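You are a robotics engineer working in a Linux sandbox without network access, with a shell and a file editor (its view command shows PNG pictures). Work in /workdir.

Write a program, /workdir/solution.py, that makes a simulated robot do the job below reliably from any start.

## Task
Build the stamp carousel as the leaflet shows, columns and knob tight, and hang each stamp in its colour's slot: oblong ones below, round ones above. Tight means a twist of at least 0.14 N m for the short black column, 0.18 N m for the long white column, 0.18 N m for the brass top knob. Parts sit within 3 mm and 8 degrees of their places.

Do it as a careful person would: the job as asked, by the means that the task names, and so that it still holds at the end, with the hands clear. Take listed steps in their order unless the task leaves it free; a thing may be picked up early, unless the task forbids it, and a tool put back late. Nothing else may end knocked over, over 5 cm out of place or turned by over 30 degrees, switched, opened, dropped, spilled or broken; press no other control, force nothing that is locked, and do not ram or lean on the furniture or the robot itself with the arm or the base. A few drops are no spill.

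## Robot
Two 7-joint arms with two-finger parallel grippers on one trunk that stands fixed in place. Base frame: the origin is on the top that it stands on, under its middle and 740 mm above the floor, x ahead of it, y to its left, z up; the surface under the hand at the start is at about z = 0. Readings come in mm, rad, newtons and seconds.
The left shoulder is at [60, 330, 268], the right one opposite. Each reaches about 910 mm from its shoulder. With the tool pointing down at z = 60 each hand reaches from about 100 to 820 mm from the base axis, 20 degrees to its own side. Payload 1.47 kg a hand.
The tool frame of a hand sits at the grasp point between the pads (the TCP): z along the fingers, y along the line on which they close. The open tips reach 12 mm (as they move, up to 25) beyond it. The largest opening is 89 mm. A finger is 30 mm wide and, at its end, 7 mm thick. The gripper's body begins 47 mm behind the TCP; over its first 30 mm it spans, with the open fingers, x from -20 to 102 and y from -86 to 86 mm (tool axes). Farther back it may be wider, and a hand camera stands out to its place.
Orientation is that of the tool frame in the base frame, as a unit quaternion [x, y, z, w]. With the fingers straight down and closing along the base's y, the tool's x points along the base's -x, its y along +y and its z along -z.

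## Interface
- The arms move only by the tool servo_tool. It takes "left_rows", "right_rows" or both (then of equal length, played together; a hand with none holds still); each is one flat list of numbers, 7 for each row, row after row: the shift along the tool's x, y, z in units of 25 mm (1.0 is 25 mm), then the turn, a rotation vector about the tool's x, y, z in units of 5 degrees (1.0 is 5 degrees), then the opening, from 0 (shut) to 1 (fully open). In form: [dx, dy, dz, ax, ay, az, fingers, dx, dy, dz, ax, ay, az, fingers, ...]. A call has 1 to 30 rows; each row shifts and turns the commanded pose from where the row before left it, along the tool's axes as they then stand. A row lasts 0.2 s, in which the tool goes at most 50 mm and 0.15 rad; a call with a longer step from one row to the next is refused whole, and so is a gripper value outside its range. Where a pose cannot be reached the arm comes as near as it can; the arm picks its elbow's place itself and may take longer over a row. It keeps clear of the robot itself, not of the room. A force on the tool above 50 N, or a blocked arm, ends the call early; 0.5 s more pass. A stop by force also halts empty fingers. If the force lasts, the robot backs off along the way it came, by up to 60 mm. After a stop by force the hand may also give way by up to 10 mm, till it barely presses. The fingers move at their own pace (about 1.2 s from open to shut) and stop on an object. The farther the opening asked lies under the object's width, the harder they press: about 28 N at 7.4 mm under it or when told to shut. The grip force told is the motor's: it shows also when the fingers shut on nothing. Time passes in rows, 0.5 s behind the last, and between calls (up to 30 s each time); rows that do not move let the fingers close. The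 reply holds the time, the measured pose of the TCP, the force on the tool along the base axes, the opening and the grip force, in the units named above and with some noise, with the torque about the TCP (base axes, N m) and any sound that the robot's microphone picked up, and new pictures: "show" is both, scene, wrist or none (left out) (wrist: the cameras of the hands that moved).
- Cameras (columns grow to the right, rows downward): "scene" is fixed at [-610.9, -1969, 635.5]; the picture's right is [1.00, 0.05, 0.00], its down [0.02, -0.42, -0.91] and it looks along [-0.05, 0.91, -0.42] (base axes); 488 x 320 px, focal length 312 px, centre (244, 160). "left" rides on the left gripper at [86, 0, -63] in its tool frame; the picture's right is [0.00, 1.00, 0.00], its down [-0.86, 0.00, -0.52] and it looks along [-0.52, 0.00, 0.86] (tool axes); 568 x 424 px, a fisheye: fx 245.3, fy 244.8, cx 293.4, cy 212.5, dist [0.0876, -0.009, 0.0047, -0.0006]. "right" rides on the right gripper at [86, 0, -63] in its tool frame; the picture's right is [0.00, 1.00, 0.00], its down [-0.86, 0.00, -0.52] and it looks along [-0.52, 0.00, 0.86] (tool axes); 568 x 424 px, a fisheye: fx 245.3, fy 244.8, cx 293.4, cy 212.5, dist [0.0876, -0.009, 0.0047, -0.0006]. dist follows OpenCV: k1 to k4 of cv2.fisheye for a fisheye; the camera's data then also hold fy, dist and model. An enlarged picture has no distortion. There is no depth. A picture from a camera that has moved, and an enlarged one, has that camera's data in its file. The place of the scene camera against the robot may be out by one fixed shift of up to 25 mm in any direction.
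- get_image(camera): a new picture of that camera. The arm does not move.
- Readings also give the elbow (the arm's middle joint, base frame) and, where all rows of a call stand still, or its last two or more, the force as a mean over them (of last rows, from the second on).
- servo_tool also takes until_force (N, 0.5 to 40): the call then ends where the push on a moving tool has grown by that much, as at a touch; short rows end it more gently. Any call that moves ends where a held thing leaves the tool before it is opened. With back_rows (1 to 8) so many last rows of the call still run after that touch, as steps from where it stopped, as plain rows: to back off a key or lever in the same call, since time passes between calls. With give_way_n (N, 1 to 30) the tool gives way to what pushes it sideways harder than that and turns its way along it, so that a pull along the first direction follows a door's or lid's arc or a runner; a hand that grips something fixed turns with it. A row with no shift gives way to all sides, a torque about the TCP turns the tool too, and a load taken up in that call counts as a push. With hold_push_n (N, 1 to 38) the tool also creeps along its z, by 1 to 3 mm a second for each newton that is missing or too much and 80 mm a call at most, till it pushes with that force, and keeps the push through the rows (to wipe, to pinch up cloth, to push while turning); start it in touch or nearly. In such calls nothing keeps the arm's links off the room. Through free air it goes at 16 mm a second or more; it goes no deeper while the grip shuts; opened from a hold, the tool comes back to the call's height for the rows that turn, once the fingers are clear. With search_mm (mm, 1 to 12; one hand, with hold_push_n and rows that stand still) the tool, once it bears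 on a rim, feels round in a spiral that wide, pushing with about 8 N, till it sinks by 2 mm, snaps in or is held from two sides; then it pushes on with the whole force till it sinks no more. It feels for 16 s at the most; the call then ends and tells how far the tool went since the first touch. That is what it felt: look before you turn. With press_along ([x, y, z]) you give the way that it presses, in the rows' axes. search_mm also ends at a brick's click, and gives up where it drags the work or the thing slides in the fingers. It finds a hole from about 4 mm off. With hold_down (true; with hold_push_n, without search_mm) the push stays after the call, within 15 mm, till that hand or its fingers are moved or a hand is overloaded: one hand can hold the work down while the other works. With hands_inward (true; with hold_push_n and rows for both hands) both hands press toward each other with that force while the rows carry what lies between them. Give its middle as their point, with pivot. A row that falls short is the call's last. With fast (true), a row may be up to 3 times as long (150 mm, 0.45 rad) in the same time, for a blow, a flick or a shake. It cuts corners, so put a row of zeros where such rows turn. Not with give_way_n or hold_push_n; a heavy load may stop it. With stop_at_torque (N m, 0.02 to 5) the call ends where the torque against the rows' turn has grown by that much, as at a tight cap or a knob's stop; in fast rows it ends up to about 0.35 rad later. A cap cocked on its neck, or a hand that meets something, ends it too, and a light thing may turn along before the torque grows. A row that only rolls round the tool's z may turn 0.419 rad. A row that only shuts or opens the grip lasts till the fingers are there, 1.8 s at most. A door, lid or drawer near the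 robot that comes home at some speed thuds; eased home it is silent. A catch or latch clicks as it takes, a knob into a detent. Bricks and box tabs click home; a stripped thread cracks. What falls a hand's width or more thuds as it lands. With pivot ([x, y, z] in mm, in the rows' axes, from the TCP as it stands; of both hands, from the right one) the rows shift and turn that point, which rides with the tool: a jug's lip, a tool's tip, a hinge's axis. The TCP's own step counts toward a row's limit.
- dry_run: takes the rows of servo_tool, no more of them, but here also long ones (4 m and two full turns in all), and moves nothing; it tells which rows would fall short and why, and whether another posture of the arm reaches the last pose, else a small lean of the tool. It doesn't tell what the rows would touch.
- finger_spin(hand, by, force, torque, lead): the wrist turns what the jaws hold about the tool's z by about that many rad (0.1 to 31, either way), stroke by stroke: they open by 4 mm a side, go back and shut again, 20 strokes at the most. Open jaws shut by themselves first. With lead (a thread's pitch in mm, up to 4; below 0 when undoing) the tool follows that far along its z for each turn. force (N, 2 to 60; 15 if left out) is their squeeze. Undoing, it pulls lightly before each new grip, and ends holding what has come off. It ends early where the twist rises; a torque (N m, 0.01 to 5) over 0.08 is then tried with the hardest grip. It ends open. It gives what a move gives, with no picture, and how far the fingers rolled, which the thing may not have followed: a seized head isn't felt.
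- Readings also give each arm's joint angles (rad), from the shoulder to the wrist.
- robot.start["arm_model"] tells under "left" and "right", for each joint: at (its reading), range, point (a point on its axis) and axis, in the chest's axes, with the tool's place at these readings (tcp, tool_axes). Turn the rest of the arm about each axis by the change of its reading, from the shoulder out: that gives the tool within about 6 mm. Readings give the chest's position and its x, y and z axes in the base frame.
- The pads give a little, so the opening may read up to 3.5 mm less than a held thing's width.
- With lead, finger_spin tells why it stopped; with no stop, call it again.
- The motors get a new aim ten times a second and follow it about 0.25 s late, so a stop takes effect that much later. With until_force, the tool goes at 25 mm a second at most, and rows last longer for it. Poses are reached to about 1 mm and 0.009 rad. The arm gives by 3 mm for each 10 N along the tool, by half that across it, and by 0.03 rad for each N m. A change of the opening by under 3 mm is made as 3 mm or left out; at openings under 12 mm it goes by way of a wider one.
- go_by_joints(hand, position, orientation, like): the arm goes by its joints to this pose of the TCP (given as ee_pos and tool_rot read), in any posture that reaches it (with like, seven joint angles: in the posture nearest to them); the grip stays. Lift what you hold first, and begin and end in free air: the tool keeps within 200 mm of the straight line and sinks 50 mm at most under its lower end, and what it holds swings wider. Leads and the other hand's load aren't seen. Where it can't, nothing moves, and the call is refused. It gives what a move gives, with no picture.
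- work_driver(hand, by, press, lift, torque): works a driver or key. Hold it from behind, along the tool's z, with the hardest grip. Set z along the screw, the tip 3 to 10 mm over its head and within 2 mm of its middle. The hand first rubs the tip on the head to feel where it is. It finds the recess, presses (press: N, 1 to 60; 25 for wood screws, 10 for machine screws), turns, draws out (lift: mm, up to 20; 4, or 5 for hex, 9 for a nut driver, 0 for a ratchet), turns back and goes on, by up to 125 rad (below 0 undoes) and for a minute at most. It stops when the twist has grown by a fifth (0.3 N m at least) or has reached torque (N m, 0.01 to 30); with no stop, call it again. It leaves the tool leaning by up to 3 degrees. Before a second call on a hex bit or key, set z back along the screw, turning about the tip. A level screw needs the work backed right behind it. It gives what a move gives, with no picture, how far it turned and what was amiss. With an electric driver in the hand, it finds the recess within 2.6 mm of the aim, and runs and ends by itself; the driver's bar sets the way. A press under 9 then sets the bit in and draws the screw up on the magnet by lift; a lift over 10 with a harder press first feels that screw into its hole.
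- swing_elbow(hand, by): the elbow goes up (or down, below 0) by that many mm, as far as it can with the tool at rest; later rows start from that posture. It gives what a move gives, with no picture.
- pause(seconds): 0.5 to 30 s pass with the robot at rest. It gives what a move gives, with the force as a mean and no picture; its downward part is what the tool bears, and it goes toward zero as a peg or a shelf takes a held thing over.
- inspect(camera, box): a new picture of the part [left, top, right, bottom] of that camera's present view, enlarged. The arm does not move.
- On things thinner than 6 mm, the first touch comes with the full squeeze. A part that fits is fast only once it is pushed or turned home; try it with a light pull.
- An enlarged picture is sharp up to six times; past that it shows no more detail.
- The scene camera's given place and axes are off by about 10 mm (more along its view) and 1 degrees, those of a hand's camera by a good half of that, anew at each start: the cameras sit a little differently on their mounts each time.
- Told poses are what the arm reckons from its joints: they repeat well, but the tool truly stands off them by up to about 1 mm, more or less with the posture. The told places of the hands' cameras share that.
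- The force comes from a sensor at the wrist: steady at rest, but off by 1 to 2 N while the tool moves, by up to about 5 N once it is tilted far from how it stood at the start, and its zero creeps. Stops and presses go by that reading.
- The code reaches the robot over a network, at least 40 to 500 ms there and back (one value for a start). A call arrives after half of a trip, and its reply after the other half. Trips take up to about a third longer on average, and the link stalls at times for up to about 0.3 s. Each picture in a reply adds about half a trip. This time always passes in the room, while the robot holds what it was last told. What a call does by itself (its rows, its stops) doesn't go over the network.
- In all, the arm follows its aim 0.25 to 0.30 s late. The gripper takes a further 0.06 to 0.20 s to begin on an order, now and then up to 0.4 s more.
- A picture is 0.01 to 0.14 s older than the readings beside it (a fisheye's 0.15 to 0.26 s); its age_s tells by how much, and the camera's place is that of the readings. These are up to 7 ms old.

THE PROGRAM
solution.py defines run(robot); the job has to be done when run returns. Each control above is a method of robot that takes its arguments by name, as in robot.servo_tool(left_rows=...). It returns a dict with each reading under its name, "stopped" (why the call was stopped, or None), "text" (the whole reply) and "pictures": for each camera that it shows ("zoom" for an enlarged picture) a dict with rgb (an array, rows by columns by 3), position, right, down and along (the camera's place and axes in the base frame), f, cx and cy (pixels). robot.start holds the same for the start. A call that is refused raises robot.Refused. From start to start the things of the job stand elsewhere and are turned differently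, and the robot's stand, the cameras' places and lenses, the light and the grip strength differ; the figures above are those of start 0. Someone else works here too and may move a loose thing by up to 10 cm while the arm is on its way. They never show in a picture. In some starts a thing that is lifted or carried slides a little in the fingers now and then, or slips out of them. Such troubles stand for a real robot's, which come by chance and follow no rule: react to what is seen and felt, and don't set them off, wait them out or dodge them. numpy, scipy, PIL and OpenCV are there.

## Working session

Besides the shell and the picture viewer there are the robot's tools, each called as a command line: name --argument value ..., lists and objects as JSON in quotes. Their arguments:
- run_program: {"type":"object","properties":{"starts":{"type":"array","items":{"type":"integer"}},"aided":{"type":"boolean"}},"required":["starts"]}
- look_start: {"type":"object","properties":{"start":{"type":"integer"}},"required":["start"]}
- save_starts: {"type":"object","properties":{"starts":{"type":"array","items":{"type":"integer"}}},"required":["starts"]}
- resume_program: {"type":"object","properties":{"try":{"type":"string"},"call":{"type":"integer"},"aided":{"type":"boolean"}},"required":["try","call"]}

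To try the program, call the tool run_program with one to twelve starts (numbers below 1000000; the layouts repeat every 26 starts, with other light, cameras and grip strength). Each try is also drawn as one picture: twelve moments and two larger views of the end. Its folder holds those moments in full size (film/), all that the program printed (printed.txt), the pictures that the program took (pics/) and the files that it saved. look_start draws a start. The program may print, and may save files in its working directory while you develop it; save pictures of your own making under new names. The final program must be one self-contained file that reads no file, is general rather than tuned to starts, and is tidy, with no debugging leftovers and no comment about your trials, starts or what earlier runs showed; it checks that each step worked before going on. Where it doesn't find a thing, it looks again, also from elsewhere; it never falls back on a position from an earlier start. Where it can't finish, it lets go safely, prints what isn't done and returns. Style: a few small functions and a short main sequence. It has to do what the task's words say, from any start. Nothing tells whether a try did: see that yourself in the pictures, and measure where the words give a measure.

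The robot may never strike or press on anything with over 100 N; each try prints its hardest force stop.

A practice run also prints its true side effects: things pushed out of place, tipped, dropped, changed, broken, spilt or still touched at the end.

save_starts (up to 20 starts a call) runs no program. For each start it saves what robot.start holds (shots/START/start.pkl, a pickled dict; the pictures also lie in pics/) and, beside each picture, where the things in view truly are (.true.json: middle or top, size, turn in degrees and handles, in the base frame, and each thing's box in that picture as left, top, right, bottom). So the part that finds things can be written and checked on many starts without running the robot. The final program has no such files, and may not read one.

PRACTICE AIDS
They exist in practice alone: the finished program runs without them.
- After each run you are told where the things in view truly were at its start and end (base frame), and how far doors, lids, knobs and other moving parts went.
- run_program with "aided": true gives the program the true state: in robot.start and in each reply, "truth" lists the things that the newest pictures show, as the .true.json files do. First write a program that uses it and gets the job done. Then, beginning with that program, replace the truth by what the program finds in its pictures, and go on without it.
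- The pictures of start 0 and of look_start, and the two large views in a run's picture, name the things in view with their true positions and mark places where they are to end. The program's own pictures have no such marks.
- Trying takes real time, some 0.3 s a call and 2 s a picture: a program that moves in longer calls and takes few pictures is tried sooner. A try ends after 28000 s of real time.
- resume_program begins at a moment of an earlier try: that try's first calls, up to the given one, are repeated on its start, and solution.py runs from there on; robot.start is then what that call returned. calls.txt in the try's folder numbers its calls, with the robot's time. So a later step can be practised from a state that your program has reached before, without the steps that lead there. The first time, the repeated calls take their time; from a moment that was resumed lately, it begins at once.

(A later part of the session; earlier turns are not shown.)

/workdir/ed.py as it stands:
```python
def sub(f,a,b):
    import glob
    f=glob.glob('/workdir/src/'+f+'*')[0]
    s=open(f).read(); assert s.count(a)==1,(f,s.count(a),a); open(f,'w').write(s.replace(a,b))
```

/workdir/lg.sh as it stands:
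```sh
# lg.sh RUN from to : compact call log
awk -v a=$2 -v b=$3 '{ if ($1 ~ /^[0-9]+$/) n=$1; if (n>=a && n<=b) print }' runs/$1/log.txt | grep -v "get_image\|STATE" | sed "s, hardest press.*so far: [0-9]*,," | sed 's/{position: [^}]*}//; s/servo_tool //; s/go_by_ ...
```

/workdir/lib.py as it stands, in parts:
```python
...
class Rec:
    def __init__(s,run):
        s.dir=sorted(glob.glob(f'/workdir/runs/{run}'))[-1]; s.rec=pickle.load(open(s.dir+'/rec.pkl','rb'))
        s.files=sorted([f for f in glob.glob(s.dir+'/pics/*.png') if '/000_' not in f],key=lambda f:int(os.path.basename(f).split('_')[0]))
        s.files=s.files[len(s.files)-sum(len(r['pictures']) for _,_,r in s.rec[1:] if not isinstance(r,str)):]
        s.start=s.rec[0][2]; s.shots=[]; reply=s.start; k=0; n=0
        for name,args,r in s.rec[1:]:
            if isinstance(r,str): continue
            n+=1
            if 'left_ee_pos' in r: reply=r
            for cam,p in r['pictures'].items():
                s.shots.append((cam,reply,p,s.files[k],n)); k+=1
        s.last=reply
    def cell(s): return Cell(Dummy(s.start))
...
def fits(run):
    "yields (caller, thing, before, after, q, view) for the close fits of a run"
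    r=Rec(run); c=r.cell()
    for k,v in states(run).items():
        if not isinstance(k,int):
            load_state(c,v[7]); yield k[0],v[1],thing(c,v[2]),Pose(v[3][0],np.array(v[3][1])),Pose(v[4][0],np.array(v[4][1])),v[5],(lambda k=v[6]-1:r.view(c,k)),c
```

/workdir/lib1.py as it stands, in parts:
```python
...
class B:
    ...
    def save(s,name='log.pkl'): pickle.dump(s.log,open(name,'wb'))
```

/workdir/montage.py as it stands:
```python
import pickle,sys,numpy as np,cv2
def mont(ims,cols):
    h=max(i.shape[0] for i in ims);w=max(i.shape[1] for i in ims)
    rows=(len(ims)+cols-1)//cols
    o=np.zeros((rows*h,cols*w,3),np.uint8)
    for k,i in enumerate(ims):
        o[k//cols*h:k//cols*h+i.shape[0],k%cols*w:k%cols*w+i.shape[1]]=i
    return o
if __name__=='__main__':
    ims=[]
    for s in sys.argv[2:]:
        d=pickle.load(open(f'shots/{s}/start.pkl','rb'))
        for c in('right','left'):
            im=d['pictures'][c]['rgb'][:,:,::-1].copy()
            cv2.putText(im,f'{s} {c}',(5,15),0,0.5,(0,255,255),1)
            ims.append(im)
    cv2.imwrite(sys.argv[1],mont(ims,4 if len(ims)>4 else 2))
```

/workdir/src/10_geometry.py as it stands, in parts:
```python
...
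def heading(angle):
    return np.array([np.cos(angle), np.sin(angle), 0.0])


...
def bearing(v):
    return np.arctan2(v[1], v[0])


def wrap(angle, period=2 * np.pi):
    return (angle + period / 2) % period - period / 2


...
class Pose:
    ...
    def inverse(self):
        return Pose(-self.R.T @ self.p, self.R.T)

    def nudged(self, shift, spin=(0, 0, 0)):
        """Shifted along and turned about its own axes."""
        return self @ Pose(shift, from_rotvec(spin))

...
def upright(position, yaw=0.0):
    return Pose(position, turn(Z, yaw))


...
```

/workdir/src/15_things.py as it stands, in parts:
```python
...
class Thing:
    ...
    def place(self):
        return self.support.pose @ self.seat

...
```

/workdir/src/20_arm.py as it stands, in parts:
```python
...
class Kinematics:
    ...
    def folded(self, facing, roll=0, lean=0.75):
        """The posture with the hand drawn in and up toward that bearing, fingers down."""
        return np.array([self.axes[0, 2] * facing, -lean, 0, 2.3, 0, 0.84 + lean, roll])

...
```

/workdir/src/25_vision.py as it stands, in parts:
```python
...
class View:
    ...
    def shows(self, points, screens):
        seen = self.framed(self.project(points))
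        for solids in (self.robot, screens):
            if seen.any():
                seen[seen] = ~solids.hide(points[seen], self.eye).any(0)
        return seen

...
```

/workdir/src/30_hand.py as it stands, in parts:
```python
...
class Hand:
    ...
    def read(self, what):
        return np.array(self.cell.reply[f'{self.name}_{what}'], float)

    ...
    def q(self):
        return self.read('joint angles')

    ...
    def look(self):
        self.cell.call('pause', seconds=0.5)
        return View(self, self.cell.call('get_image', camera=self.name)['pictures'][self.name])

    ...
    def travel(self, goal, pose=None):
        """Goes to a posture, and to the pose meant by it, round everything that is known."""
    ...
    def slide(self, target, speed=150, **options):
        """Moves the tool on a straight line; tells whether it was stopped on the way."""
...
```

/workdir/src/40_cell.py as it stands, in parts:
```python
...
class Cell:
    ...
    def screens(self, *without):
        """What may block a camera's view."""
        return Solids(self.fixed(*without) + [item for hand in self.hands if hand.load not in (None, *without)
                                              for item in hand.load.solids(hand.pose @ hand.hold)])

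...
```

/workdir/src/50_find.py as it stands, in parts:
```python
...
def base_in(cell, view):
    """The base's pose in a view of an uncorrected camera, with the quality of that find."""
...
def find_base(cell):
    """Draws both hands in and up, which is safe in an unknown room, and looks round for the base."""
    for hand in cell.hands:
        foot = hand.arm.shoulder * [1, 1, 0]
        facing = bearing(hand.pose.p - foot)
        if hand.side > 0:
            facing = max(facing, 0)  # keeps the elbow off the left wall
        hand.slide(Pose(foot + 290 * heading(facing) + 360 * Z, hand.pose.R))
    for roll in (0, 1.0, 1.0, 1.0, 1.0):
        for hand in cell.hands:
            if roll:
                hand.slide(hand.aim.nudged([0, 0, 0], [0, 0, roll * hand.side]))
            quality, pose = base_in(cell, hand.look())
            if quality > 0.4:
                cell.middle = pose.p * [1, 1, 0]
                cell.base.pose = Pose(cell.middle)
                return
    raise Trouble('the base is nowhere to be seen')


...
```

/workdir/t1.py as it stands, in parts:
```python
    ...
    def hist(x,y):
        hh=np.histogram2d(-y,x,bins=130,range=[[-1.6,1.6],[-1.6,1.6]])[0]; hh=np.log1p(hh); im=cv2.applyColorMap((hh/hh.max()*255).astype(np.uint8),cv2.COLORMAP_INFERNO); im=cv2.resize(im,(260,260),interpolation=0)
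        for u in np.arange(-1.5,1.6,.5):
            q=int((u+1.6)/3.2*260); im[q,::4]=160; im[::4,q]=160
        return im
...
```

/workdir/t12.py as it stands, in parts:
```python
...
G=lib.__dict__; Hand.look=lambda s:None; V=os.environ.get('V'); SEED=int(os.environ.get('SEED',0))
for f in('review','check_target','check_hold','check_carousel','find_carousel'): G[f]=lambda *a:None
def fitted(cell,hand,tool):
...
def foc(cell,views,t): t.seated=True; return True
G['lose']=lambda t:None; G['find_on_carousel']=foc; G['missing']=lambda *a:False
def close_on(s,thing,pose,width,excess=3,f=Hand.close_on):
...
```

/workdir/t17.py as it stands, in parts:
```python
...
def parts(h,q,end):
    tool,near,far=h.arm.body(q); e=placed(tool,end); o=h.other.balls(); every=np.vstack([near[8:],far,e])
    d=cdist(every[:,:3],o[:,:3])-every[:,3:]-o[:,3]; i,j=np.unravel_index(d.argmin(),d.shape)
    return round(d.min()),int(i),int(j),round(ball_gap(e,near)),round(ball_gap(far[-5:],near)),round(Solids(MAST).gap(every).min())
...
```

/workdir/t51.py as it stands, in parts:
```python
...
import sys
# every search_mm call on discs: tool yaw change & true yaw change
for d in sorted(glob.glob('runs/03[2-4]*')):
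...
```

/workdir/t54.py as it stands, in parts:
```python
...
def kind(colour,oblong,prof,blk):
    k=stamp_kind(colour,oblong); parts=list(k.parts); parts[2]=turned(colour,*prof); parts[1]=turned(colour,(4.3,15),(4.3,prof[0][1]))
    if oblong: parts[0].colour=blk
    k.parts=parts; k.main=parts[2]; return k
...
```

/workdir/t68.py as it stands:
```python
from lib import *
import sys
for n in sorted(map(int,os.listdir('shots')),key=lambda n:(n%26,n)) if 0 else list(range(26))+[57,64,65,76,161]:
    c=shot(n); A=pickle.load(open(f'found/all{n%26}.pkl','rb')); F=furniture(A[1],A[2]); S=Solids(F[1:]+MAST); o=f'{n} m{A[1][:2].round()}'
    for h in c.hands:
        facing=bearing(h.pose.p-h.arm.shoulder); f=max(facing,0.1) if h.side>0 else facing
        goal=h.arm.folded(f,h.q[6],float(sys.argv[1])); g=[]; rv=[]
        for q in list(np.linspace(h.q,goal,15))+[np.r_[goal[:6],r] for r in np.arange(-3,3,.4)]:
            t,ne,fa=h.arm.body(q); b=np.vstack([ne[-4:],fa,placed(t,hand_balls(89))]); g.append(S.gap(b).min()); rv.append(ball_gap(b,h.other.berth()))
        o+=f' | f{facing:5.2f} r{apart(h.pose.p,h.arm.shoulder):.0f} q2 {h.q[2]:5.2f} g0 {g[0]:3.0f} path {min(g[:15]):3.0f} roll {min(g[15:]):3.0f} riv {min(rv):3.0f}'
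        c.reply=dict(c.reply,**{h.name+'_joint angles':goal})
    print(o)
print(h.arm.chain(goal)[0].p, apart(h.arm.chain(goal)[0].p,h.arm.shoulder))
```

```bash
cd /workdir; sed -i "s|A=pickle.load(open(f'found/all{n%26}.pkl','rb'));|A=pickle.load(open(f'found/all{n%26}.pkl','rb')) if n%26!=1 else (0,np.array([317,112,0.]),None);|" t68.py; python3 t68.py 0.7
```

```text
0 m[318. 161.] | f 0.14 r322 q2  0.54 g0 112 path 112 roll 185 riv 145 | f 0.84 r495 q2  0.08 g0 109 path 109 roll 161 riv 178
1 m[317. 112.] | f-0.26 r346 q2 -0.28 g0 170 path 170 roll 186 riv 217 | f 0.44 r470 q2  0.08 g0 107 path 107 roll 140 riv 345
2 m[318. 112.] | f-0.35 r379 q2 -0.28 g0 189 path 185 roll 186 riv 167 | f 0.48 r432 q2 -0.32 g0 103 path 100 roll 147 riv 346
3 m[317. 111.] | f-0.49 r327 q2 -0.43 g0 130 path 130 roll 186 riv 150 | f 0.52 r450 q2 -0.01 g0 122 path 121 roll 157 riv 324
4 m[316. 112.] | f-0.07 r421 q2 -1.09 g0 118 path 116 roll 186 riv 289 | f 0.42 r410 q2 -0.88 g0  37 path  37 roll 137 riv 363
5 m[169. 160.] | f 0.35 r398 q2  0.33 g0  75 path  75 roll 144 riv 280 | f 0.73 r443 q2  0.07 g0   0 path   0 roll  23 riv 278
6 m[317.  11.] | f-0.69 r426 q2  0.07 g0 147 path 111 roll 131 riv 208 | f 0.02 r366 q2  0.83 g0 101 path 101 roll 145 riv 357
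7 m[318.  11.] | f-0.62 r391 q2 -0.14 g0 110 path  91 roll 130 riv 270 | f-0.03 r352 q2  0.68 g0 114 path 114 roll 131 riv 372
8 m[317.  11.] | f-0.72 r438 q2  0.14 g0 157 path 116 roll 131 riv 144 | f 0.17 r318 q2 -0.71 g0  81 path  81 roll 185 riv 424
9 m[319. 110.] | f 0.20 r333 q2  0.57 g0 103 path 103 roll 182 riv 293 | f 0.58 r476 q2  0.10 g0 130 path 130 roll 169 riv 328
10 m[319. 111.] | f-0.06 r372 q2 -0.66 g0 139 path 139 roll 186 riv 181 | f 0.73 r442 q2  0.07 g0 148 path 148 roll 181 riv 226
11 m[270. 161.] | f 0.40 r392 q2  0.09 g0 167 path 167 roll 170 riv 280 | f 0.66 r560 q2  0.31 g0  48 path  47 roll 110 riv 309
12 m[319.  11.] | f-0.67 r512 q2  0.22 g0 168 path 123 roll 131 riv 316 | f-1.14 r400 q2  0.33 g0  21 path  21 roll  28 riv 328
13 m[318. -89.] | f-0.66 r554 q2  0.35 g0 109 path  28 roll  31 riv 324 | f-1.55 r400 q2 -0.07 g0 178 path  93 roll  93 riv 315
14 m[318.  11.] | f-0.41 r404 q2 -0.25 g0 109 path  93 roll 131 riv 321 | f 0.08 r536 q2  1.44 g0  16 path  16 roll 161 riv 405
15 m[319.  12.] | f-0.64 r399 q2 -0.11 g0 120 path  96 roll 132 riv 124 | f 0.35 r379 q2 -0.81 g0  90 path  90 roll 214 riv 397
16 m[319.  13.] | f-0.57 r469 q2  0.07 g0 129 path 119 roll 133 riv 155 | f 0.18 r445 q2 -1.15 g0  96 path  96 roll 186 riv 425
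17 m[318. 113.] | f-0.16 r410 q2 -1.12 g0 101 path  96 roll 186 riv 195 | f 0.52 r449 q2  0.07 g0 123 path 123 roll 155 riv 328
18 m[317. 161.] | f 0.13 r346 q2  0.44 g0 157 path 157 roll 185 riv 224 | f 0.65 r505 q2  0.17 g0  93 path  93 roll 135 riv 259
19 m[319.  62.] | f-0.27 r351 q2 -0.30 g0 120 path 120 roll 182 riv 214 | f 0.46 r425 q2 -0.92 g0 106 path  94 roll 193 riv 356
20 m[317. 113.] | f-0.37 r386 q2 -0.27 g0 189 path 186 roll 186 riv 174 | f 0.43 r413 q2 -0.88 g0  39 path  39 roll 137 riv 359
21 m[269. 161.] | f-0.05 r374 q2 -0.91 g0 128 path 128 roll 186 riv 268 | f 0.59 r374 q2 -0.43 g0  22 path  22 roll 100 riv 320
22 m[269.  61.] | f-0.42 r408 q2 -0.24 g0 115 path 115 roll 181 riv 253 | f 0.17 r410 q2 -0.98 g0  17 path  17 roll 130 riv 424
23 m[319. 113.] | f-0.54 r460 q2  0.04 g0 149 path 149 roll 186 riv 166 | f 0.27 r350 q2 -0.78 g0  47 path  47 roll 105 riv 416
24 m[319. -89.] | f-0.68 r518 q2  0.28 g0  96 path  26 roll  31 riv 308 | f-1.46 r401 q2 -0.02 g0 142 path  84 roll  84 riv 314
25 m[317. 112.] | f 0.20 r375 q2  0.36 g0 175 path 175 roll 182 riv 218 | f 0.68 r519 q2  0.21 g0 121 path 121 roll 179 riv 251
57 m[169. 160.] | f-0.13 r304 q2 -0.48 g0 115 path 115 roll 119 riv 165 | f 0.68 r517 q2  0.18 g0  -6 path  -6 roll  27 riv 235
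64 m[319.  11.] | f-0.83 r488 q2  0.08 g0 197 path 113 roll 131 riv 227 | f-0.36 r374 q2  0.65 g0  27 path  27 roll  44 riv 386
65 m[318. -89.] | f-0.72 r533 q2  0.31 g0 108 path  26 roll  31 riv 294 | f-1.55 r400 q2 -0.02 g0 177 path  93 roll  93 riv 315
76 m[319. -89.] | f-0.64 r544 q2  0.35 g0  99 path  29 roll  31 riv 336 | f-1.46 r401 q2 -0.02 g0 143 path  84 roll  84 riv 314
161 m[169. 160.] | f 0.04 r333 q2 -0.76 g0  78 path  78 roll 119 riv 207 | f 0.73 r440 q2  0.06 g0  -1 path  -1 roll  23 riv 239
[ 263.7 -149.1  346.8] 272.3779272384614
```

```bash
cd /workdir; python3 - <<'E'
from ed import sub
sub('50','''    """Draws both hands in and up, which is safe in an unknown room, and looks round for the base."""
    for hand in cell.hands:
        foot = hand.arm.shoulder * [1, 1, 0]
        facing = bearing(hand.pose.p - foot)
        if hand.side > 0:
            facing = max(facing, 0)  # keeps the elbow off the left wall
        hand.slide(Pose(foot + 290 * heading(facing) + 360 * Z, hand.pose.R))
    for roll in (0, 1.0, 1.0, 1.0, 1.0):
        for hand in cell.hands:
            if roll:
                hand.slide(hand.aim.nudged([0, 0, 0], [0, 0, roll * hand.side]))
            quality, pose = base_in(cell, hand.look())
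            if quality > 0.4:
                cell.middle = pose.p * [1, 1, 0]
                cell.base.pose = Pose(cell.middle)
                return
''','''    """Folds the arms up, which is safe in an unknown room, and rolls the hands till one of them sees the base."""
    senses = [np.sign(hand.q[6]) for hand in cell.hands]
    for roll, (hand, sense) in product((2.5, 1.25, 0, -1.25, -2.5), zip(cell.hands, senses)):
        facing = bearing(hand.pose.p - hand.arm.shoulder)
        if hand.side > 0:
            facing = max(facing, 0.1)  # keeps the elbow off the left wall
        hand.travel(hand.arm.folded(facing, sense * roll, lean=0.7))
        quality, pose = base_in(cell, hand.look())
        if quality > 0.4:
            cell.middle = pose.p * [1, 1, 0]
            cell.base.pose = Pose(cell.middle)
            return
''')
E
sed -i 's/goal=h.arm.folded(f,h.q\[6\],/goal=h.arm.folded(f,2.5*np.sign(h.q[6]),/' t68.py; python3 t68.py 0.7 | awk '$0 ~ /path +(-?[0-9]|[0-3][0-9]) /'; cat t28.py | cut -c1-300; cat t62.py | cut -c1-300; cat t61.py | cut -c1-300
```

```text
4 m[316. 112.] | f-0.07 r421 q2 -1.09 g0 118 path 116 roll 186 riv 289 | f 0.42 r410 q2 -0.88 g0  37 path  37 roll 137 riv 370
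5 m[169. 160.] | f 0.35 r398 q2  0.33 g0  75 path  75 roll 144 riv 280 | f 0.73 r443 q2  0.07 g0   0 path   0 roll  23 riv 278
12 m[319.  11.] | f-0.67 r512 q2  0.22 g0 168 path 123 roll 131 riv 316 | f-1.14 r400 q2  0.33 g0  21 path  21 roll  28 riv 328
13 m[318. -89.] | f-0.66 r554 q2  0.35 g0 109 path  28 roll  31 riv 324 | f-1.55 r400 q2 -0.07 g0 178 path  93 roll  93 riv 315
14 m[318.  11.] | f-0.41 r404 q2 -0.25 g0 109 path  93 roll 131 riv 321 | f 0.08 r536 q2  1.44 g0  16 path  16 roll 161 riv 405
20 m[317. 113.] | f-0.37 r386 q2 -0.27 g0 189 path 186 roll 186 riv 174 | f 0.43 r413 q2 -0.88 g0  39 path  39 roll 137 riv 366
21 m[269. 161.] | f-0.05 r374 q2 -0.91 g0 128 path 128 roll 186 riv 268 | f 0.59 r374 q2 -0.43 g0  22 path  22 roll 100 riv 326
22 m[269.  61.] | f-0.42 r408 q2 -0.24 g0 115 path 115 roll 181 riv 253 | f 0.17 r410 q2 -0.98 g0  17 path  17 roll 130 riv 424
24 m[319. -89.] | f-0.68 r518 q2  0.28 g0  96 path  26 roll  31 riv 308 | f-1.46 r401 q2 -0.02 g0 142 path  84 roll  84 riv 314
57 m[169. 160.] | f-0.13 r304 q2 -0.48 g0 115 path 115 roll 119 riv 165 | f 0.68 r517 q2  0.18 g0  -6 path  -6 roll  27 riv 238
64 m[319.  11.] | f-0.83 r488 q2  0.08 g0 197 path 113 roll 131 riv 227 | f-0.36 r374 q2  0.65 g0  27 path  27 roll  44 riv 386
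65 m[318. -89.] | f-0.72 r533 q2  0.31 g0 108 path  26 roll  31 riv 294 | f-1.55 r400 q2 -0.02 g0 177 path  93 roll  93 riv 315
76 m[319. -89.] | f-0.64 r544 q2  0.35 g0  99 path  29 roll  31 riv 336 | f-1.46 r401 q2 -0.02 g0 143 path  84 roll  84 riv 314
161 m[169. 160.] | f 0.04 r333 q2 -0.76 g0  78 path  78 roll 119 riv 207 | f 0.73 r440 q2  0.06 g0  -1 path  -1 roll  23 riv 247
# t28.py RUN : true disc yaws over the calls (aided runs)
from lib import *
import sys
r=Rec(sys.argv[1]); n=0; last={}
for name,args,rep in r.rec[1:]:
    if isinstance(rep,str): continue
    n+=1; t=rep.get('truth'); t=t['things'] if isinstance(t,dict) else t or []
    for q in t:
        if ('disc' in q['name'] or len(sys.argv)>2) and q['centre'][2]>40:
            v=(q['centre'],q['yaw'],q['tilt'])
            if last.get(q['name'])!=v: print(n,q['name'][:12],*v); last[q['name']]=v
from t61 import *
import sys
def check_hold2(cell, view, hand, PEN=0.1, FR=2):
    thing, tool, before, screens = hand.load, hand.pose, hand.pose @ hand.hold, cell.screens(hand.load)
    freedom = IN_HAND / FR * [1, 1, 1, 1, 1, abs(hand.hold.axis[2]) > 0.7]
    pads = tool.nudged([0, 0, fingertip(hand.width) - 11])
    finds = []
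    for slide, swing in [(0, 0), *product((0, 6), (0, 0.13, -0.13, 0.27, -0.27, 0.4, -0.4))][1:]:
        pose, quality = fit([view], thing, pads.nudged(slide * Z, swing * Y) @ pads.inverse() @ before, screens, freedom, tool.R, (2.5, 1.5, 1.5))
        finds.append((quality * (1 - slide / 75 - abs(swing) * 0.3), pose))
    quality, pose = max(finds, key=lambda find: find[0])
    hand.q0=finds[0][0]; hand.q1=quality
    if quality > 0.27:
        hold, waist, ends = tool.inverse() @ pose, thing.kind.tips / 2 * Z, np.outer([0, thing.kind.height], Z)
        across_view = np.cross(pose @ ends - before @ ends, unit(before @ ends - view.eye))
        plain = thing.kind.is_plate or np.linalg.norm(across_view, axis=1).max() > 2.5
        turned = hand.hold @ upright([0, 0, 0], (before.inverse() @ pose).yaw)
        hand.hold = hold if plain else turned + Y * (hold @ waist - turned @ waist)
def run(tag,sel,f,step=1,cases=[(0,0),(6,0),(6,.12),(6,-.12),(6,.26),(6,-.26),(0,.4)]):
    res={}; t0=time.time()
    for it in [it for it in items if np.abs(it[8]).max()<3.6 and not abs(it[9])>4][::step]:
        if not sel(it[2]): continue
        c,h,t,v=make(it)
        if not (abs(h.hold.axis[2])<.7)==(tag=='side'): continue
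        true=h.hold; o=[]
        for slide,swing in cases:
            grip=Pose([0,0,fingertip(26)-11]); h.hold=(grip@Pose([0,0,slide],turn(Y,swing))@grip.inverse()).inverse()@true
            f(c,v,h); pt=[0,0,t.kind.tips if abs(true.axis[2])<.7 else 30 if t.hangs else 0]
            e=h.hold@pt-true@pt; a=np.degrees(np.arccos(min(1,h.hold.axis@true.axis))); res.setdefault((slide,swing),[]).append((np.linalg.norm(e),a))
            o.append(f'{np.linalg.norm(e):4.1f}/{a:2.0f} ({getattr(h,"q0",0):.2f} {getattr(h,"q1",0):.2f})')
        if os.environ.get('V'): print(it[0],it[1],t.name[:5],*o)
    print(tag,'%.0fs'%(time.time()-t0),' | '.join(f'{k} {np.median(np.array(x)[:,0]):.1f} bad {(np.array(x)>[4,6]).any(1).sum()}/{len(x)}' for k,x in res.items()),flush=True)
if __name__=='__main__':
    col=lambda k:k in(1,3)
    f=dict(old=check_hold,new=check_hold2)[sys.argv[1]]
    run('side',col,f); run('axis',col,f); run('axis',lambda k:k in(2,12),f,2); run('axis',lambda k:k==13,f); run('axis',lambda k:3<k<12,f,3);  run('axis',lambda k:k>13,f,3)
from lib import *
items=pickle.load(open('v/colitems.pkl','rb'))
def make(it):
    run,n,k,name,rgb,pic,reply,state=it[:8]; c=shot(int(run.split('start')[1])); load_state(c,state); c.reply=reply; h=c.hands[name=='right']
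    return c,h,c.things[k],View(h,dict(pic,rgb=rgb))
if __name__=='__main__':
    ims=[]
    for it in items:
        c,h,t,v=make(it)
        if abs(h.hold.axis[2])<.7 and len(ims)<18:
            im=crop(v,[],h.pose@h.hold@[0,0,20],85,2)[::1,40:-40].copy(); cv2.putText(im,f'{it[0][-2:]} {it[1]}',(5,20),0,.6,(0,255,0),2); ims.append(im)
    while len(ims)%6: ims.append(ims[0]*0)
    cv2.imwrite('v/a.png',np.vstack([np.hstack(ims[k:k+6]) for k in range(0,len(ims),6)]))
```

```bash
cd /workdir; cat > t69.py <<'E'
# hung stamps: fit against truth
from lib import *
import sys
def truths(r):
    n=0; out={}
    for name,args,rep in r.rec[1:]:
        if isinstance(rep,str): continue
        n+=1; t=rep.get('truth'); t=t['things'] if isinstance(t,dict) else t or []
        if rep['pictures']: out[n]={q['name'].replace('slotted ',''):q for q in t}
    return out
if __name__=='__main__':
  rows=[]
  for d in sorted(glob.glob('runs/04[0-2]*')):
    run=d[5:]; T=truths(Rec(run))
    for n,caller,t,a,b,q,vf,c in fits(run):
        if caller in('find_on_carousel','<listcomp>','check_target') and t.hangs and b.p[2]>30 and t.name in T.get(n,{}):
            tr=T[n][t.name]; D=T[n].get(t.support.name)
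            if not D: continue
            v=vf(); shown=v.shows(b@t.kind.parts[0].probes,c.screens(t)).mean()
            tp=upright([*D['centre'][:2],0],np.radians(D['yaw']))@t.seat; off=tp.inverse()@np.array(tr['centre'],float)
            ty=np.degrees(wrap(np.radians(tr['yaw']-90)-tp.yaw)); e=t.place.inverse()@b
            rows.append((t.keyed,shown,ty,np.degrees(e.yaw),off[0],off[1],e.p[0],e.p[1],q,tr['tilt']))
            if t.keyed and (abs(ty)>3.5 or abs(np.degrees(e.yaw))>3.5) or off[0]>2: print(run,n,caller[:7],t.name[:9],'shown %.2f true %.0f fit %.1f | true %.1f %.1f fit %.1f %.1f q%.2f tilt %.0f'%rows[-1][1:])
  R=np.array(rows,float); np.save('v/hung.npy',R)
  for k in(1,0):
    A=R[R[:,0]==k]; print(k,len(A),'true off',A[:,4:6].mean(0),A[:,4:6].std(0),'fit',A[:,6:8].mean(0),A[:,6:8].std(0),'diff sd',(A[:,4:6]-A[:,6:8]).std(0))
  A=R[R[:,0]==1]
  for lo,hi in((0,.2),(.2,.5),(.5,.8),(.8,1.1)):
    B=A[(A[:,1]>=lo)&(A[:,1]<hi)]; len(B) and print(lo,len(B),'true yaw',B[:,2].mean().round(1),B[:,2].std().round(1),'err',(B[:,3]-B[:,2]).mean().round(1),(B[:,3]-B[:,2]).std().round(1))
E
python3 t69.py
```

```text
041_start48 384 find_on blue oblo shown 0.79 true 1 fit 5.2 | true 70.7 26.9 fit 15.1 -1.1 q0.25 tilt 89
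042_start57 635 find_on teal oblo shown 0.00 true -2 fit -19.8 | true 1.7 -0.2 fit 0.4 1.7 q0.91 tilt 0
042_start57 640 check_t teal oblo shown 0.00 true -2 fit -28.6 | true 1.7 -0.2 fit 1.0 0.3 q0.95 tilt 0
042_start57 644 check_t teal oblo shown 0.00 true -2 fit -29.4 | true 1.7 -0.2 fit 1.0 0.1 q0.86 tilt 0
042_start66 470 find_on black obl shown 0.12 true -6 fit -5.8 | true 0.0 0.0 fit 0.6 -1.2 q0.67 tilt 0
042_start66 474 check_t black obl shown 0.42 true -6 fit -6.1 | true 0.0 0.0 fit 0.7 -0.4 q0.69 tilt 0
042_start66 478 check_t black obl shown 0.58 true -6 fit -6.5 | true 0.0 0.0 fit 0.6 -0.6 q0.72 tilt 0
1 10 true off [7.7 2.6] [21.   8.1] fit [2.2 0.1] [4.3 0.9] diff sd [16.7  8.5]
0 2 true off [ 0.8 -0. ] [0.8 0.3] fit [ 0.4 -0.1] [0.6 0.5] diff sd [0.2 0.2]
0 7 true yaw -1.9 2.2 err -10.2 12.2
0.2 1 true yaw -6.0 0.0 err -0.1 0.0
0.5 2 true yaw -2.5 3.5 err 1.9 2.4
```

```bash
cd /workdir; python3 - <<'E'
s=open('t69.py').read()
s=s.replace("and t.name in T.get(n,{}):\n            tr=T[n][t.name]; D=T[n].get(t.support.name)\n            if not D: continue","""and T:
            m=max(k for k in T if k<=n); tr=T[m].get(t.name); D=next((T[k][t.support.name] for k in sorted(T,key=lambda k:abs(k-m)) if t.support.name in T[k]),None)
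            tr=tr or next((T[k][t.name] for k in sorted(T) if k>m and t.name in T[k]),None)
            if not D or not tr or tr['tilt']>45: continue""")
open('t69.py','w').write(s)
E
python3 t69.py
```

```text
041_start45 323 find_on yellow ob shown 0.00 true -2 fit 5.6 | true 0.6 -0.4 fit 1.2 -0.5 q0.80 tilt 0
041_start46 319 find_on yellow ob shown 0.00 true 2 fit -6.1 | true 0.5 1.0 fit 1.0 1.2 q0.88 tilt 0
041_start49 317 find_on green obl shown 0.00 true 178 fit 3.2 | true 0.8 0.8 fit 1.6 2.7 q0.90 tilt 0
042_start52 320 find_on green obl shown 0.75 true 0 fit 0.3 | true 2.2 -0.7 fit 1.2 -1.0 q0.89 tilt 0
042_start57 607 find_on teal oblo shown 0.00 true -2 fit -6.2 | true 1.7 -0.2 fit 1.8 0.2 q0.92 tilt 0
042_start57 635 find_on teal oblo shown 0.00 true -2 fit -19.8 | true 1.7 -0.2 fit 0.4 1.7 q0.91 tilt 0
042_start57 640 check_t teal oblo shown 0.00 true -2 fit -28.6 | true 1.7 -0.2 fit 1.0 0.3 q0.95 tilt 0
042_start57 644 check_t teal oblo shown 0.00 true -2 fit -29.4 | true 1.7 -0.2 fit 1.0 0.1 q0.86 tilt 0
042_start57 662 find_on teal oblo shown 0.00 true 26 fit 0.8 | true 1.6 -1.2 fit 1.6 -1.2 q0.90 tilt 0
042_start66 439 find_on black obl shown 0.75 true -6 fit -5.6 | true 0.0 0.0 fit 0.3 -0.6 q0.70 tilt 0
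042_start66 470 find_on black obl shown 0.12 true -6 fit -5.8 | true 0.0 0.0 fit 0.6 -1.2 q0.67 tilt 0
042_start66 474 check_t black obl shown 0.42 true -6 fit -6.1 | true 0.0 0.0 fit 0.7 -0.4 q0.69 tilt 0
042_start66 478 check_t black obl shown 0.58 true -6 fit -6.5 | true 0.0 0.0 fit 0.6 -0.6 q0.72 tilt 0
042_start75 628 find_on green rou shown 0.83 true 167 fit 100.1 | true 2.0 0.1 fit 0.7 -0.0 q0.87 tilt 0
042_start77 296 find_on orange ob shown 0.00 true 2 fit -4.3 | true 0.0 -0.0 fit 1.4 -1.3 q0.76 tilt 0
1 165 true off [ 0.8 -0. ] [0.5 0.8] fit [0.8 0.1] [0.6 0.7] diff sd [0.7 0.7]
0 116 true off [0.8 0.1] [0.5 0.7] fit [0.  0.1] [0.9 0.6] diff sd [1.  0.6]
0 22 true yaw 8.9 37.4 err -13.1 36.6
0.2 10 true yaw -1.3 1.8 err 0.7 0.9
0.5 126 true yaw -0.2 1.1 err 0.1 0.5
0.8 7 true yaw -0.6 1.2 err 0.1 0.7
```

```bash
cd /workdir; cat > t70.py <<'E'
# t70.py RUN... : offsets of hung stamps in their disc's frame over time (aided runs)
from t69 import *
for d in sorted(sum((glob.glob('runs/'+a) for a in sys.argv[1:]),[])):
    r=Rec(d[5:]); T=truths(r); c=r.cell(); last={}; discs={}; hist={}
    for n in sorted(T):
        for t in c.things:
            q=T[n].get(t.name)
            if q and t.keyed and not t.hangs and q['centre'][2]>40: discs[t.name]=(n,upright([*q['centre'][:2],0],np.radians(q['yaw'])))
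        for t in c.things:
            q=T[n].get(t.name)
            if q and t.hangs and t.support.name in discs and abs(q['centre'][2]-(78.5 if t.keyed else 168.5))<5 and q['tilt']<30 and n-discs[t.support.name][0]<12:
                tp=discs[t.support.name][1]@t.seat; off=tp.inverse()@np.array(q['centre'],float)
                if abs(off[0])<15: hist.setdefault(t.name,[]).append((n,off[0],off[1],np.degrees(wrap(np.radians(q['yaw']-90)-tp.yaw)) if t.keyed else 0))
    o=[]
    for name,h in hist.items():
        h=np.array(h); end=h[-4:,1:].mean(0); first=h[:3,1:].mean(0)
        if np.hypot(*end[:2])>2 or abs(end[2])>4:
            o.append(f'{name[:9]} first {first} end {end}')
            if os.environ.get('V'): print(name); print(h)
    print(d[5:],*o,sep='; ')
E
python3 t70.py '04[0-2]*'
```

```text
040_start28; blue oblo first [ 0.8  0.8 -3. ] end [ 1.5  1.4 -2. ]
040_start29
040_start30
040_start38; yellow ob first [ 1.5 -1.6 -1. ] end [ 1.7 -2.3 -1. ]; green obl first [ 0.7 -1.9 -1. ] end [ 0.7 -2.  -2. ]; teal oblo first [ 0.5 -1.6 -2. ] end [ 0.5 -2.3 -2. ]; blue oblo first [ 1.5 -1.2  0. ] end [ 0.7 -2.   0. ]
040_start40
040_start41
041_start42; blue oblo first [1.5 1.4 0. ] end [ 2.2  0.5 -1. ]
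041_start43; black obl first [0.8 0.9 1. ] end [1.5 1.4 1. ]
041_start44
041_start45
041_start46; orange ob first [ 1.5  1.4 -1. ] end [ 0.7  2.1 -1. ]; green obl first [ 1.5 -1.4  0. ] end [ 1.5 -1.4  0. ]
041_start48; orange ob first [0.7 0.7 1. ] end [1.5 1.4 1. ]
041_start49; green obl first [  0.8   0.8 178. ] end [  0.    1.4 179. ]; blue oblo first [ 0.8  0.8 -1. ] end [ 0.7  2.1 -1. ]
041_start50
041_start51
042_start52; yellow ob first [1.5 0.  0. ] end [ 1.5 -2.  -1. ]
042_start56
042_start57; yellow ob first [ 1.6 -0.9  0. ] end [ 1.5 -1.6 -1. ]; teal oblo first [ 1.7 -0.2 -2. ] end [ 1.5 -1.6 26. ]; blue oblo first [ 0.8 -1.7  3. ] end [ 0.7 -1.9  3. ]
042_start66; purple ob first [0.5 1.  0. ] end [ 2.5 -1.  -1. ]
042_start70; red oblon first [0.5 0.7 0. ] end [3.5 0.  0. ]; black obl first [ 0.7 -0.6  0. ] end [ 1.5 -1.4 -1. ]; black rou first [ 1.4 -2.   0. ] end [ 1.4 -2.   0. ]
042_start75; green rou first [2.  0.1 0. ] end [2.  0.1 0. ]; yellow ro first [ 1.6 -1.4  0. ] end [ 1.6 -1.4  0. ]
042_start77; green obl first [1.5 0.  1. ] end [ 1.5 -1.4  0. ]
042_start79
```

```bash
cd /workdir; python3 t28.py 042_start70 all | grep "red oblong\|disc" | awk '{printf "%s | ", $0} END {print ""}' | cut -c1-2500; grep -n "==\|!!" runs/042_start70/log.txt | sed -n '/seat small disc/,$p' | cut -c1-110 | head -40
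```

```text
253 red oblong s [242.0, 9.0, 117.0] -3.0 0 | 254 red oblong s [319.0, 53.0, 124.0] 1.0 0 | 258 red oblong s [319.0, 53.0, 93.0] 1.0 0 | 259 red oblong s [319.0, 83.0, 93.0] 1.0 0 | 260 red oblong s [319.0, 87.0, 92.0] 1.0 0 | 261 red oblong s [319.0, 87.0, 83.0] 1.0 0 | 262 red oblong s [319.0, 87.0, 79.0] 1.0 0 | 287 red oblong s [319.0, 87.0, 78.0] 1.0 0 | 288 red oblong s [319.0, 87.0, 79.0] 1.0 0 | 311 red oblong s [319.0, 87.0, 78.0] 1.0 0 | 312 red oblong s [319.0, 86.0, 79.0] 1.0 0 | 335 red oblong s [319.0, 86.0, 78.0] 1.0 0 | 336 red oblong s [319.0, 86.0, 79.0] 1.0 0 | 422 red oblong s [319.0, 86.0, 78.0] 1.0 0 | 423 red oblong s [319.0, 86.0, 79.0] 1.0 0 | 496 red oblong s [319.0, 84.0, 79.0] 1.0 0 | 499 red oblong s [319.0, 85.0, 79.0] 1.0 0 | 503 red oblong s [318.0, 84.0, 79.0] 1.0 0 | 505 red oblong s [319.0, 84.0, 79.0] 2.0 0 | 507 red oblong s [317.0, 84.0, 79.0] 0.0 0 | 
547:# == seat small disc left
558:# == check_seat small disc
563:# == take brass knob left at [142.4  63.1   0. ] open 50 hold axis [-0.0, 0.0, -1.0] d 133
576:# == seat brass knob left
598:# == check_seat brass knob
602:# == find_carousel 
617:# == take red round stamp left at [ 196.8 -259.9    0. ] open 40 hold axis [0.0, 0.0, -1.0] d -77
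630:# == seat red round stamp left
642:# == check_seat red round stamp
647:# == take white round stamp left at [333.7  22.5   0. ] open 40 hold axis [0.0, 0.0, -1.0] d -48
660:# == seat white round stamp left
672:# == check_seat white round stamp
677:# == take green round stamp right at [155.9 -35.7   0. ] open 40 hold axis [0.0, 0.0, -1.0] d 72
690:# == seat green round stamp right
703:# == check_seat green round stamp
708:# == take yellow round stamp right at [ 253.4 -297.5    0. ] open 34 hold axis [0.26, 0.0, -0.97] d -110
722:# == seat yellow round stamp right
729:# == seat yellow round stamp right
736:# == seat yellow round stamp right
749:# == check_seat yellow round stamp
754:# == take blue round stamp right at [ 535.6 -219.6    0. ] open 40 hold axis [0.0, 0.0, -1.0] d 13
768:# == seat blue round stamp right
781:# == check_seat blue round stamp
786:# == take black round stamp left at [480.4  46.3   0. ] open 40 hold axis [0.0, 0.0, -1.0] d -49
800:# == seat black round stamp left
813:# == check_seat black round stamp
817:# == check_all 
818:# == find_carousel 
832:# == leave 
834:# !! The carousel is built and all stamps hang in their slots.
```

```bash
cd /workdir; python3 t28.py 042_start70 all | awk '$1>=470' | awk '{printf "%s | ", $0} END {print ""}' | cut -c1-2500; T=1 W=230 sh lg.sh 042_start70 484 545 | grep -v "^# fit"
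```

```text
470 small slotte [317.0, 162.0, 233.0] -82.0 0 | 471 small slotte [318.0, 162.0, 184.0] -82.0 0 | 475 small slotte [318.0, 162.0, 184.0] -83.0 0 | 496 red oblong s [319.0, 84.0, 79.0] 1.0 0 | 496 orange oblon [370.0, 110.0, 79.0] 47.0 0 | 496 yellow oblon [391.0, 163.0, 79.0] 91.0 0 | 496 teal oblong  [316.0, 237.0, 79.0] -179.0 0 | 496 blue oblong  [264.0, 214.0, 79.0] -133.0 0 | 496 black oblong [265.0, 109.0, 79.0] -45.0 0 | 496 small slotte [317.0, 161.0, 184.0] -83.0 0 | 498 green oblong [368.0, 214.0, 79.0] 136.0 0 | 498 blue oblong  [264.0, 213.0, 79.0] -133.0 0 | 498 black oblong [265.0, 108.0, 79.0] -45.0 0 | 499 red oblong s [319.0, 85.0, 79.0] 1.0 0 | 499 teal oblong  [316.0, 236.0, 79.0] -179.0 0 | 499 blue oblong  [264.0, 214.0, 79.0] -133.0 0 | 500 yellow oblon [391.0, 163.0, 79.0] 92.0 0 | 500 green oblong [368.0, 215.0, 79.0] 136.0 0 | 500 blue oblong  [264.0, 213.0, 79.0] -133.0 0 | 501 purple oblon [243.0, 160.0, 78.0] -89.0 0 | 502 purple oblon [243.0, 160.0, 79.0] -89.0 0 | 503 red oblong s [318.0, 84.0, 79.0] 1.0 0 | 503 orange oblon [369.0, 109.0, 79.0] 47.0 0 | 503 yellow oblon [391.0, 162.0, 79.0] 91.0 0 | 503 green oblong [368.0, 214.0, 79.0] 135.0 0 | 503 purple oblon [243.0, 160.0, 79.0] -90.0 0 | 503 black oblong [264.0, 108.0, 79.0] -45.0 0 | 503 small slotte [317.0, 160.0, 184.0] -83.0 0 | 505 large slotte [317.0, 161.0, 94.0] -88.0 0 | 505 red oblong s [319.0, 84.0, 79.0] 2.0 0 | 505 orange oblon [370.0, 110.0, 79.0] 47.0 0 | 505 yellow oblon [391.0, 163.0, 79.0] 92.0 0 | 505 green oblong [368.0, 215.0, 79.0] 136.0 0 | 505 teal oblong  [315.0, 236.0, 79.0] -179.0 0 | 505 purple oblon [243.0, 159.0, 79.0] -89.0 0 | 505 black oblong [265.0, 108.0, 79.0] -44.0 0 | 507 large slotte [317.0, 161.0, 94.0] -90.0 0 | 507 red oblong s [317.0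, 84.0, 79.0] 0.0 0 | 507 orange oblon [369.0, 109.0, 79.0] 46.0 0 | 507 yellow oblon [391.0, 161.0, 79.0] 90.0 0 | 507 green oblong [369.0, 213.0, 79.0] 135.0 0 | 507 teal oblong  [317.0, 236.0, 79.0] 180.0 0 | 507 blue oblong  [265.0, 214.0, 79.0] -134.0 0 | 507 purple oblon [243.0, 161.0, 79.0] -90.0 0 | 507 black oblong [263.0, 109.0, 79.0] -46.0 0 | 507 small slotte [317.0, 160.0, 184.0] -85.0 0 | 508 purple oblon [243.0, 162.0, 79.0] -91.0 0 | 508 small slotte [317.0, 161.0, 184.0] -85.0 0 | 509 purple oblon [243.0, 161.0, 79.0] -91.0 0 | 509 small slotte [317.0, 160.0, 184.0] -86.0 0 | 537 red round st [197.0, -261.0, 118.0] 63.0 0 | 538 red round st [323.0, 74.0, 214.0] 54.0 0 | 539 red roun
484 1070.5 L {n:1,d:[-0.5,-0.2,0.0],o:50} p[142.4,63.3,109.7] F[0.3,0.1,0.0] T[-0.02,0.04,0.0] w50.6
485 1074.2 L {uf:3,n:3,d:[-0.0,-0.0,74.0],o:50} p[142.0,63.8,35.4] F[0.2,-0.3,-0.1] T[0.03,0.03,0.01] w50.6
488 1077.9 L {n:1,o:0} p[142.0,63.9,35.5] F[0.1,-0.4,0.0] T[0.06,0.03,0.01] w31.7
489 1079.5 L {n:4,d:[-0.0,0.0,-85.0],o:0} p[142.1,63.9,121.4] F[-0.1,-0.1,-1.3] T[0.0,-0.03,0.0] w31.7
# == seat brass knob left
490 1081.1 go L  p[223.9,111.1,229.0] F[0.2,0.0,-1.6] T[-0.01,0.03,0.0] w31.7 dq0.02 j[0.88,-0.71,0.04,2.64,0.03,1.21,-0.02]
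491 1082.6 go L  p[316.3,163.5,277.7] F[-0.2,0.0,-1.8] T[-0.01,-0.03,0.0] w31.7 dq0.01 j[0.59,-0.6,-0.01,2.44,-0.0,1.3,0.0]
494 1085.6 L {n:1,d:[-0.0,0.3,0.0],o:0} p[315.9,163.1,277.6] F[-0.2,0.0,-1.8] T[0.0,-0.04,0.0] w31.7
495 1087.9 L {uf:3,n:2,d:[0.0,-0.0,36.0],o:0} p[316.2,163.3,241.4] F[0.3,0.5,-1.6] T[-0.08,0.05,0.0] w31.7
496 1089.7 L {uf:3,n:10,d:[0.0,-0.0,15.0],o:0} p[315.9,162.5,235.1] F[0.2,-0.5,-2.0] T[0.04,0.03,0.0] w31.7 TOUCH5
497 1091.7 L {n:6,d:[-0.0,0.0,0.2],o:0,w:[0.0,0.0,34.0]} p[315.9,162.9,237.2] F[0.8,0.3,-1.9] T[-0.1,0.06,0.0] w31.7
498 1094.4 L {uf:3,n:9,d:[0.0,0.0,-8.0],o:0} p[315.5,163.3,245.0] F[0.2,0.1,-2.0] T[-0.02,0.03,0.0] w31.7
499 1096.8 L {uf:3,n:10,d:[-0.0,-0.0,15.0],o:0} p[316.2,162.7,235.5] F[1.2,-1.0,-2.5] T[-0.04,-0.04,0.0] w31.7 TOUCH8
500 1114.2 L {hold_push_n:10,search_mm:5,,n:3,o:0} p[316.2,162.9,235.1] F[0.5,-0.4,6.5] T[-0.07,-0.11,-0.01] w31.7 the left tool went since the first touch:[-0.4, 0.5, -0.3]
501 1116.4 L {n:7,d:[0.0,-0.0,0.2],o:0,w:[0.0,-0.0,34.0]} p[316.6,162.9,235.0] F[3.9,-0.9,6.4] T[-0.1,0.19,0.03] w31.7
502 1117.9 L {uf:3,n:9,d:[0.1,-0.1,-8.0],o:0} p[316.6,163.0,235.1] F[4.6,-2.0,-1.8] T[-0.02,0.08,-0.02] w31.7 TOUCH3
503 1184.1 finger_spin L {by:31,force:15,torque:0.25,lead:1.25} p[316.3,161.2,233.6] F[0.0,-0.2,-0.3] T[0.02,0.0,0.0] w48.0 j[2.05,-1.37,-0.92,2.46,-0.94,1.78,-3.06] fingers rolled:18.5 strokes:7
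504 1248.8 finger_spin L {by:31,force:15,torque:0.25,lead:1.25} p[316.5,161.1,232.2] F[-0.2,-0.2,0.4] T[0.04,-0.02,0.0] w48.0 j[2.07,-1.4,-0.92,2.46,-0.95,1.8,-3.06] fingers rolled:15.708 strokes:6
505 1275.6 finger_spin L {by:31,force:15,torque:0.25,lead:1.25} p[315.7,161.3,233.2] F[-0.1,-0.1,-0.1] T[0.0,-0.01,0.0] w48.0 j[1.83,-1.12,-0.9,2.49,-0.79,1.55,-2.25] fingers rolled:2.321 strokes:3 stopped:the twist at the wrist r
506 1277.3 L {n:1,o:0} p[315.7,161.3,233.2] F[-0.2,-0.2,0.0] T[0.0,-0.01,0.0] w31.7
507 1278.7 L {n:3,o:0,w:[0.0,0.0,2.0]} p[315.7,161.3,233.2] F[0.0,-0.3,0.1] T[0.01,0.01,0.18] w31.7
508 1280.1 L {n:3,o:0,w:[0.0,0.0,2.0]} p[315.8,161.3,233.2] F[0.2,-0.5,0.1] T[0.01,-0.01,0.25] w31.7
509 1281.5 L {n:1,o:48} p[315.8,161.3,233.2] F[-0.1,0.1,0.1] T[-0.02,-0.03,-0.01] w48.0
# == check_seat brass knob
512 1284.5 L {n:2,d:[0.0,0.0,-48.8],o:48} p[315.1,161.8,282.5] F[0.1,0.1,-0.2] T[-0.04,0.01,-0.01] w48.0
# == find_carousel 
513 1285.8 L {n:2,d:[-1.2,-0.5,-59.8],o:48} p[314.8,162.4,341.7] F[-0.1,-0.1,-0.3] T[0.01,-0.03,0.0] w48.0
514 1286.9 R {n:1,o:31} p[315.9,-306.0,356.0] F[0.1,-0.2,-0.6] T[0.04,0.02,0.01] w30.7
515 1289.6 go L  p[316.4,163.2,341.4] F[0.3,-0.1,0.0] T[0.03,0.04,0.02] w48.0 dq0.01 j[0.59,-0.58,-0.01,2.24,-0.0,1.48,-2.35]
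518 1294.2 go L  p[316.5,163.5,341.5] F[0.2,-0.3,0.2] T[0.05,0.02,0.0] w48.0 dq0.02 j[0.56,-0.58,0.01,2.24,0.0,1.48,-0.79]
521 1298.8 go L  p[315.9,162.9,341.3] F[0.4,-0.1,0.3] T[0.0,0.07,-0.01] w48.0 dq0.01 j[0.59,-0.58,-0.0,2.24,-0.0,1.48,0.79]
524 1303.5 go L  p[315.9,163.1,341.5] F[0.7,-0.2,0.1] T[0.02,0.11,0.0] w48.0 dq0.01 j[0.56,-0.58,0.01,2.24,0.0,1.48,2.35]
# == take red round stamp left at [ 196.8 -259.9    0. ] open 40 hold axis [0.0, 0.0, -1.0] d -77
527 1310.7 L {n:1,o:40} p[315.9,163.0,341.5] F[0.6,-0.2,0.2] T[0.02,0.1,0.0] w40.0
528 1313.3 go L  p[308.4,-24.8,329.2] F[0.1,-0.2,0.0] T[0.02,0.02,-0.01] w40.0 dq0.07 j[0.88,-0.16,0.08,1.92,0.01,1.38,1.16]
529 1315.7 go L  p[196.9,-259.8,109.8] F[0.2,-0.2,0.2] T[0.04,0.03,0.01] w40.0 dq0.01 j[1.35,0.57,-0.01,1.6,0.01,0.97,-0.01]
532 1318.4 L {n:1,d:[-0.2,0.7,0.0],o:40} p[195.9,-260.0,109.9] F[0.1,-0.1,0.4] T[0.01,0.03,0.0] w40.0
533 1320.9 L {uf:3,n:2,d:[-0.0,0.0,41.0],o:40} p[195.9,-259.8,68.8] F[0.1,0.0,0.2] T[-0.01,0.02,0.0] w40.0
536 1324.5 L {n:1,o:0} p[195.8,-259.7,68.7] F[-0.1,0.0,0.3] T[0.0,0.02,0.0] w22.1
537 1326.1 L {n:4,d:[0.0,0.0,-85.0],o:0} p[196.4,-259.5,154.1] F[-0.2,0.0,-0.2] T[0.0,-0.03,-0.01] w22.1
# == seat red round stamp left
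538 1328.2 go L  p[323.2,75.3,249.6] F[0.2,-0.2,-0.3] T[0.03,0.04,0.0] w22.1 dq0.01 j[0.75,-0.36,0.01,2.34,0.01,1.16,-0.73]
541 1331.2 L {n:1,o:0} p[323.2,74.9,249.5] F[0.3,-0.2,-0.6] T[0.02,0.04,-0.01] w22.1
542 1333.3 L {uf:3,n:2,d:[-0.1,-0.1,31.0],o:0} p[323.3,75.2,218.8] F[0.3,-0.1,-0.2] T[0.01,0.05,0.0] w22.1
543 1337.1 L {uf:4,n:15,d:[-34.5,0.0,-0.1],o:0} p[320.0,109.1,218.5] F[0.3,0.1,0.2] T[-0.02,0.04,-0.01] w22.1
544 1339.0 L {uf:2.5,n:8,d:[-9.0,0.0,-0.0],o:0} p[320.2,112.6,218.7] F[0.1,-1.1,-0.1] T[0.01,0.01,0.0] w22.1 TOUCH6
545 1340.3 L {uf:6,n:1,d:[0.7,-0.1,10.0],o:0} p[320.0,112.8,208.2] F[0.3,-0.4,0.2] T[-0.03,0.02,0.0] w22.1
```

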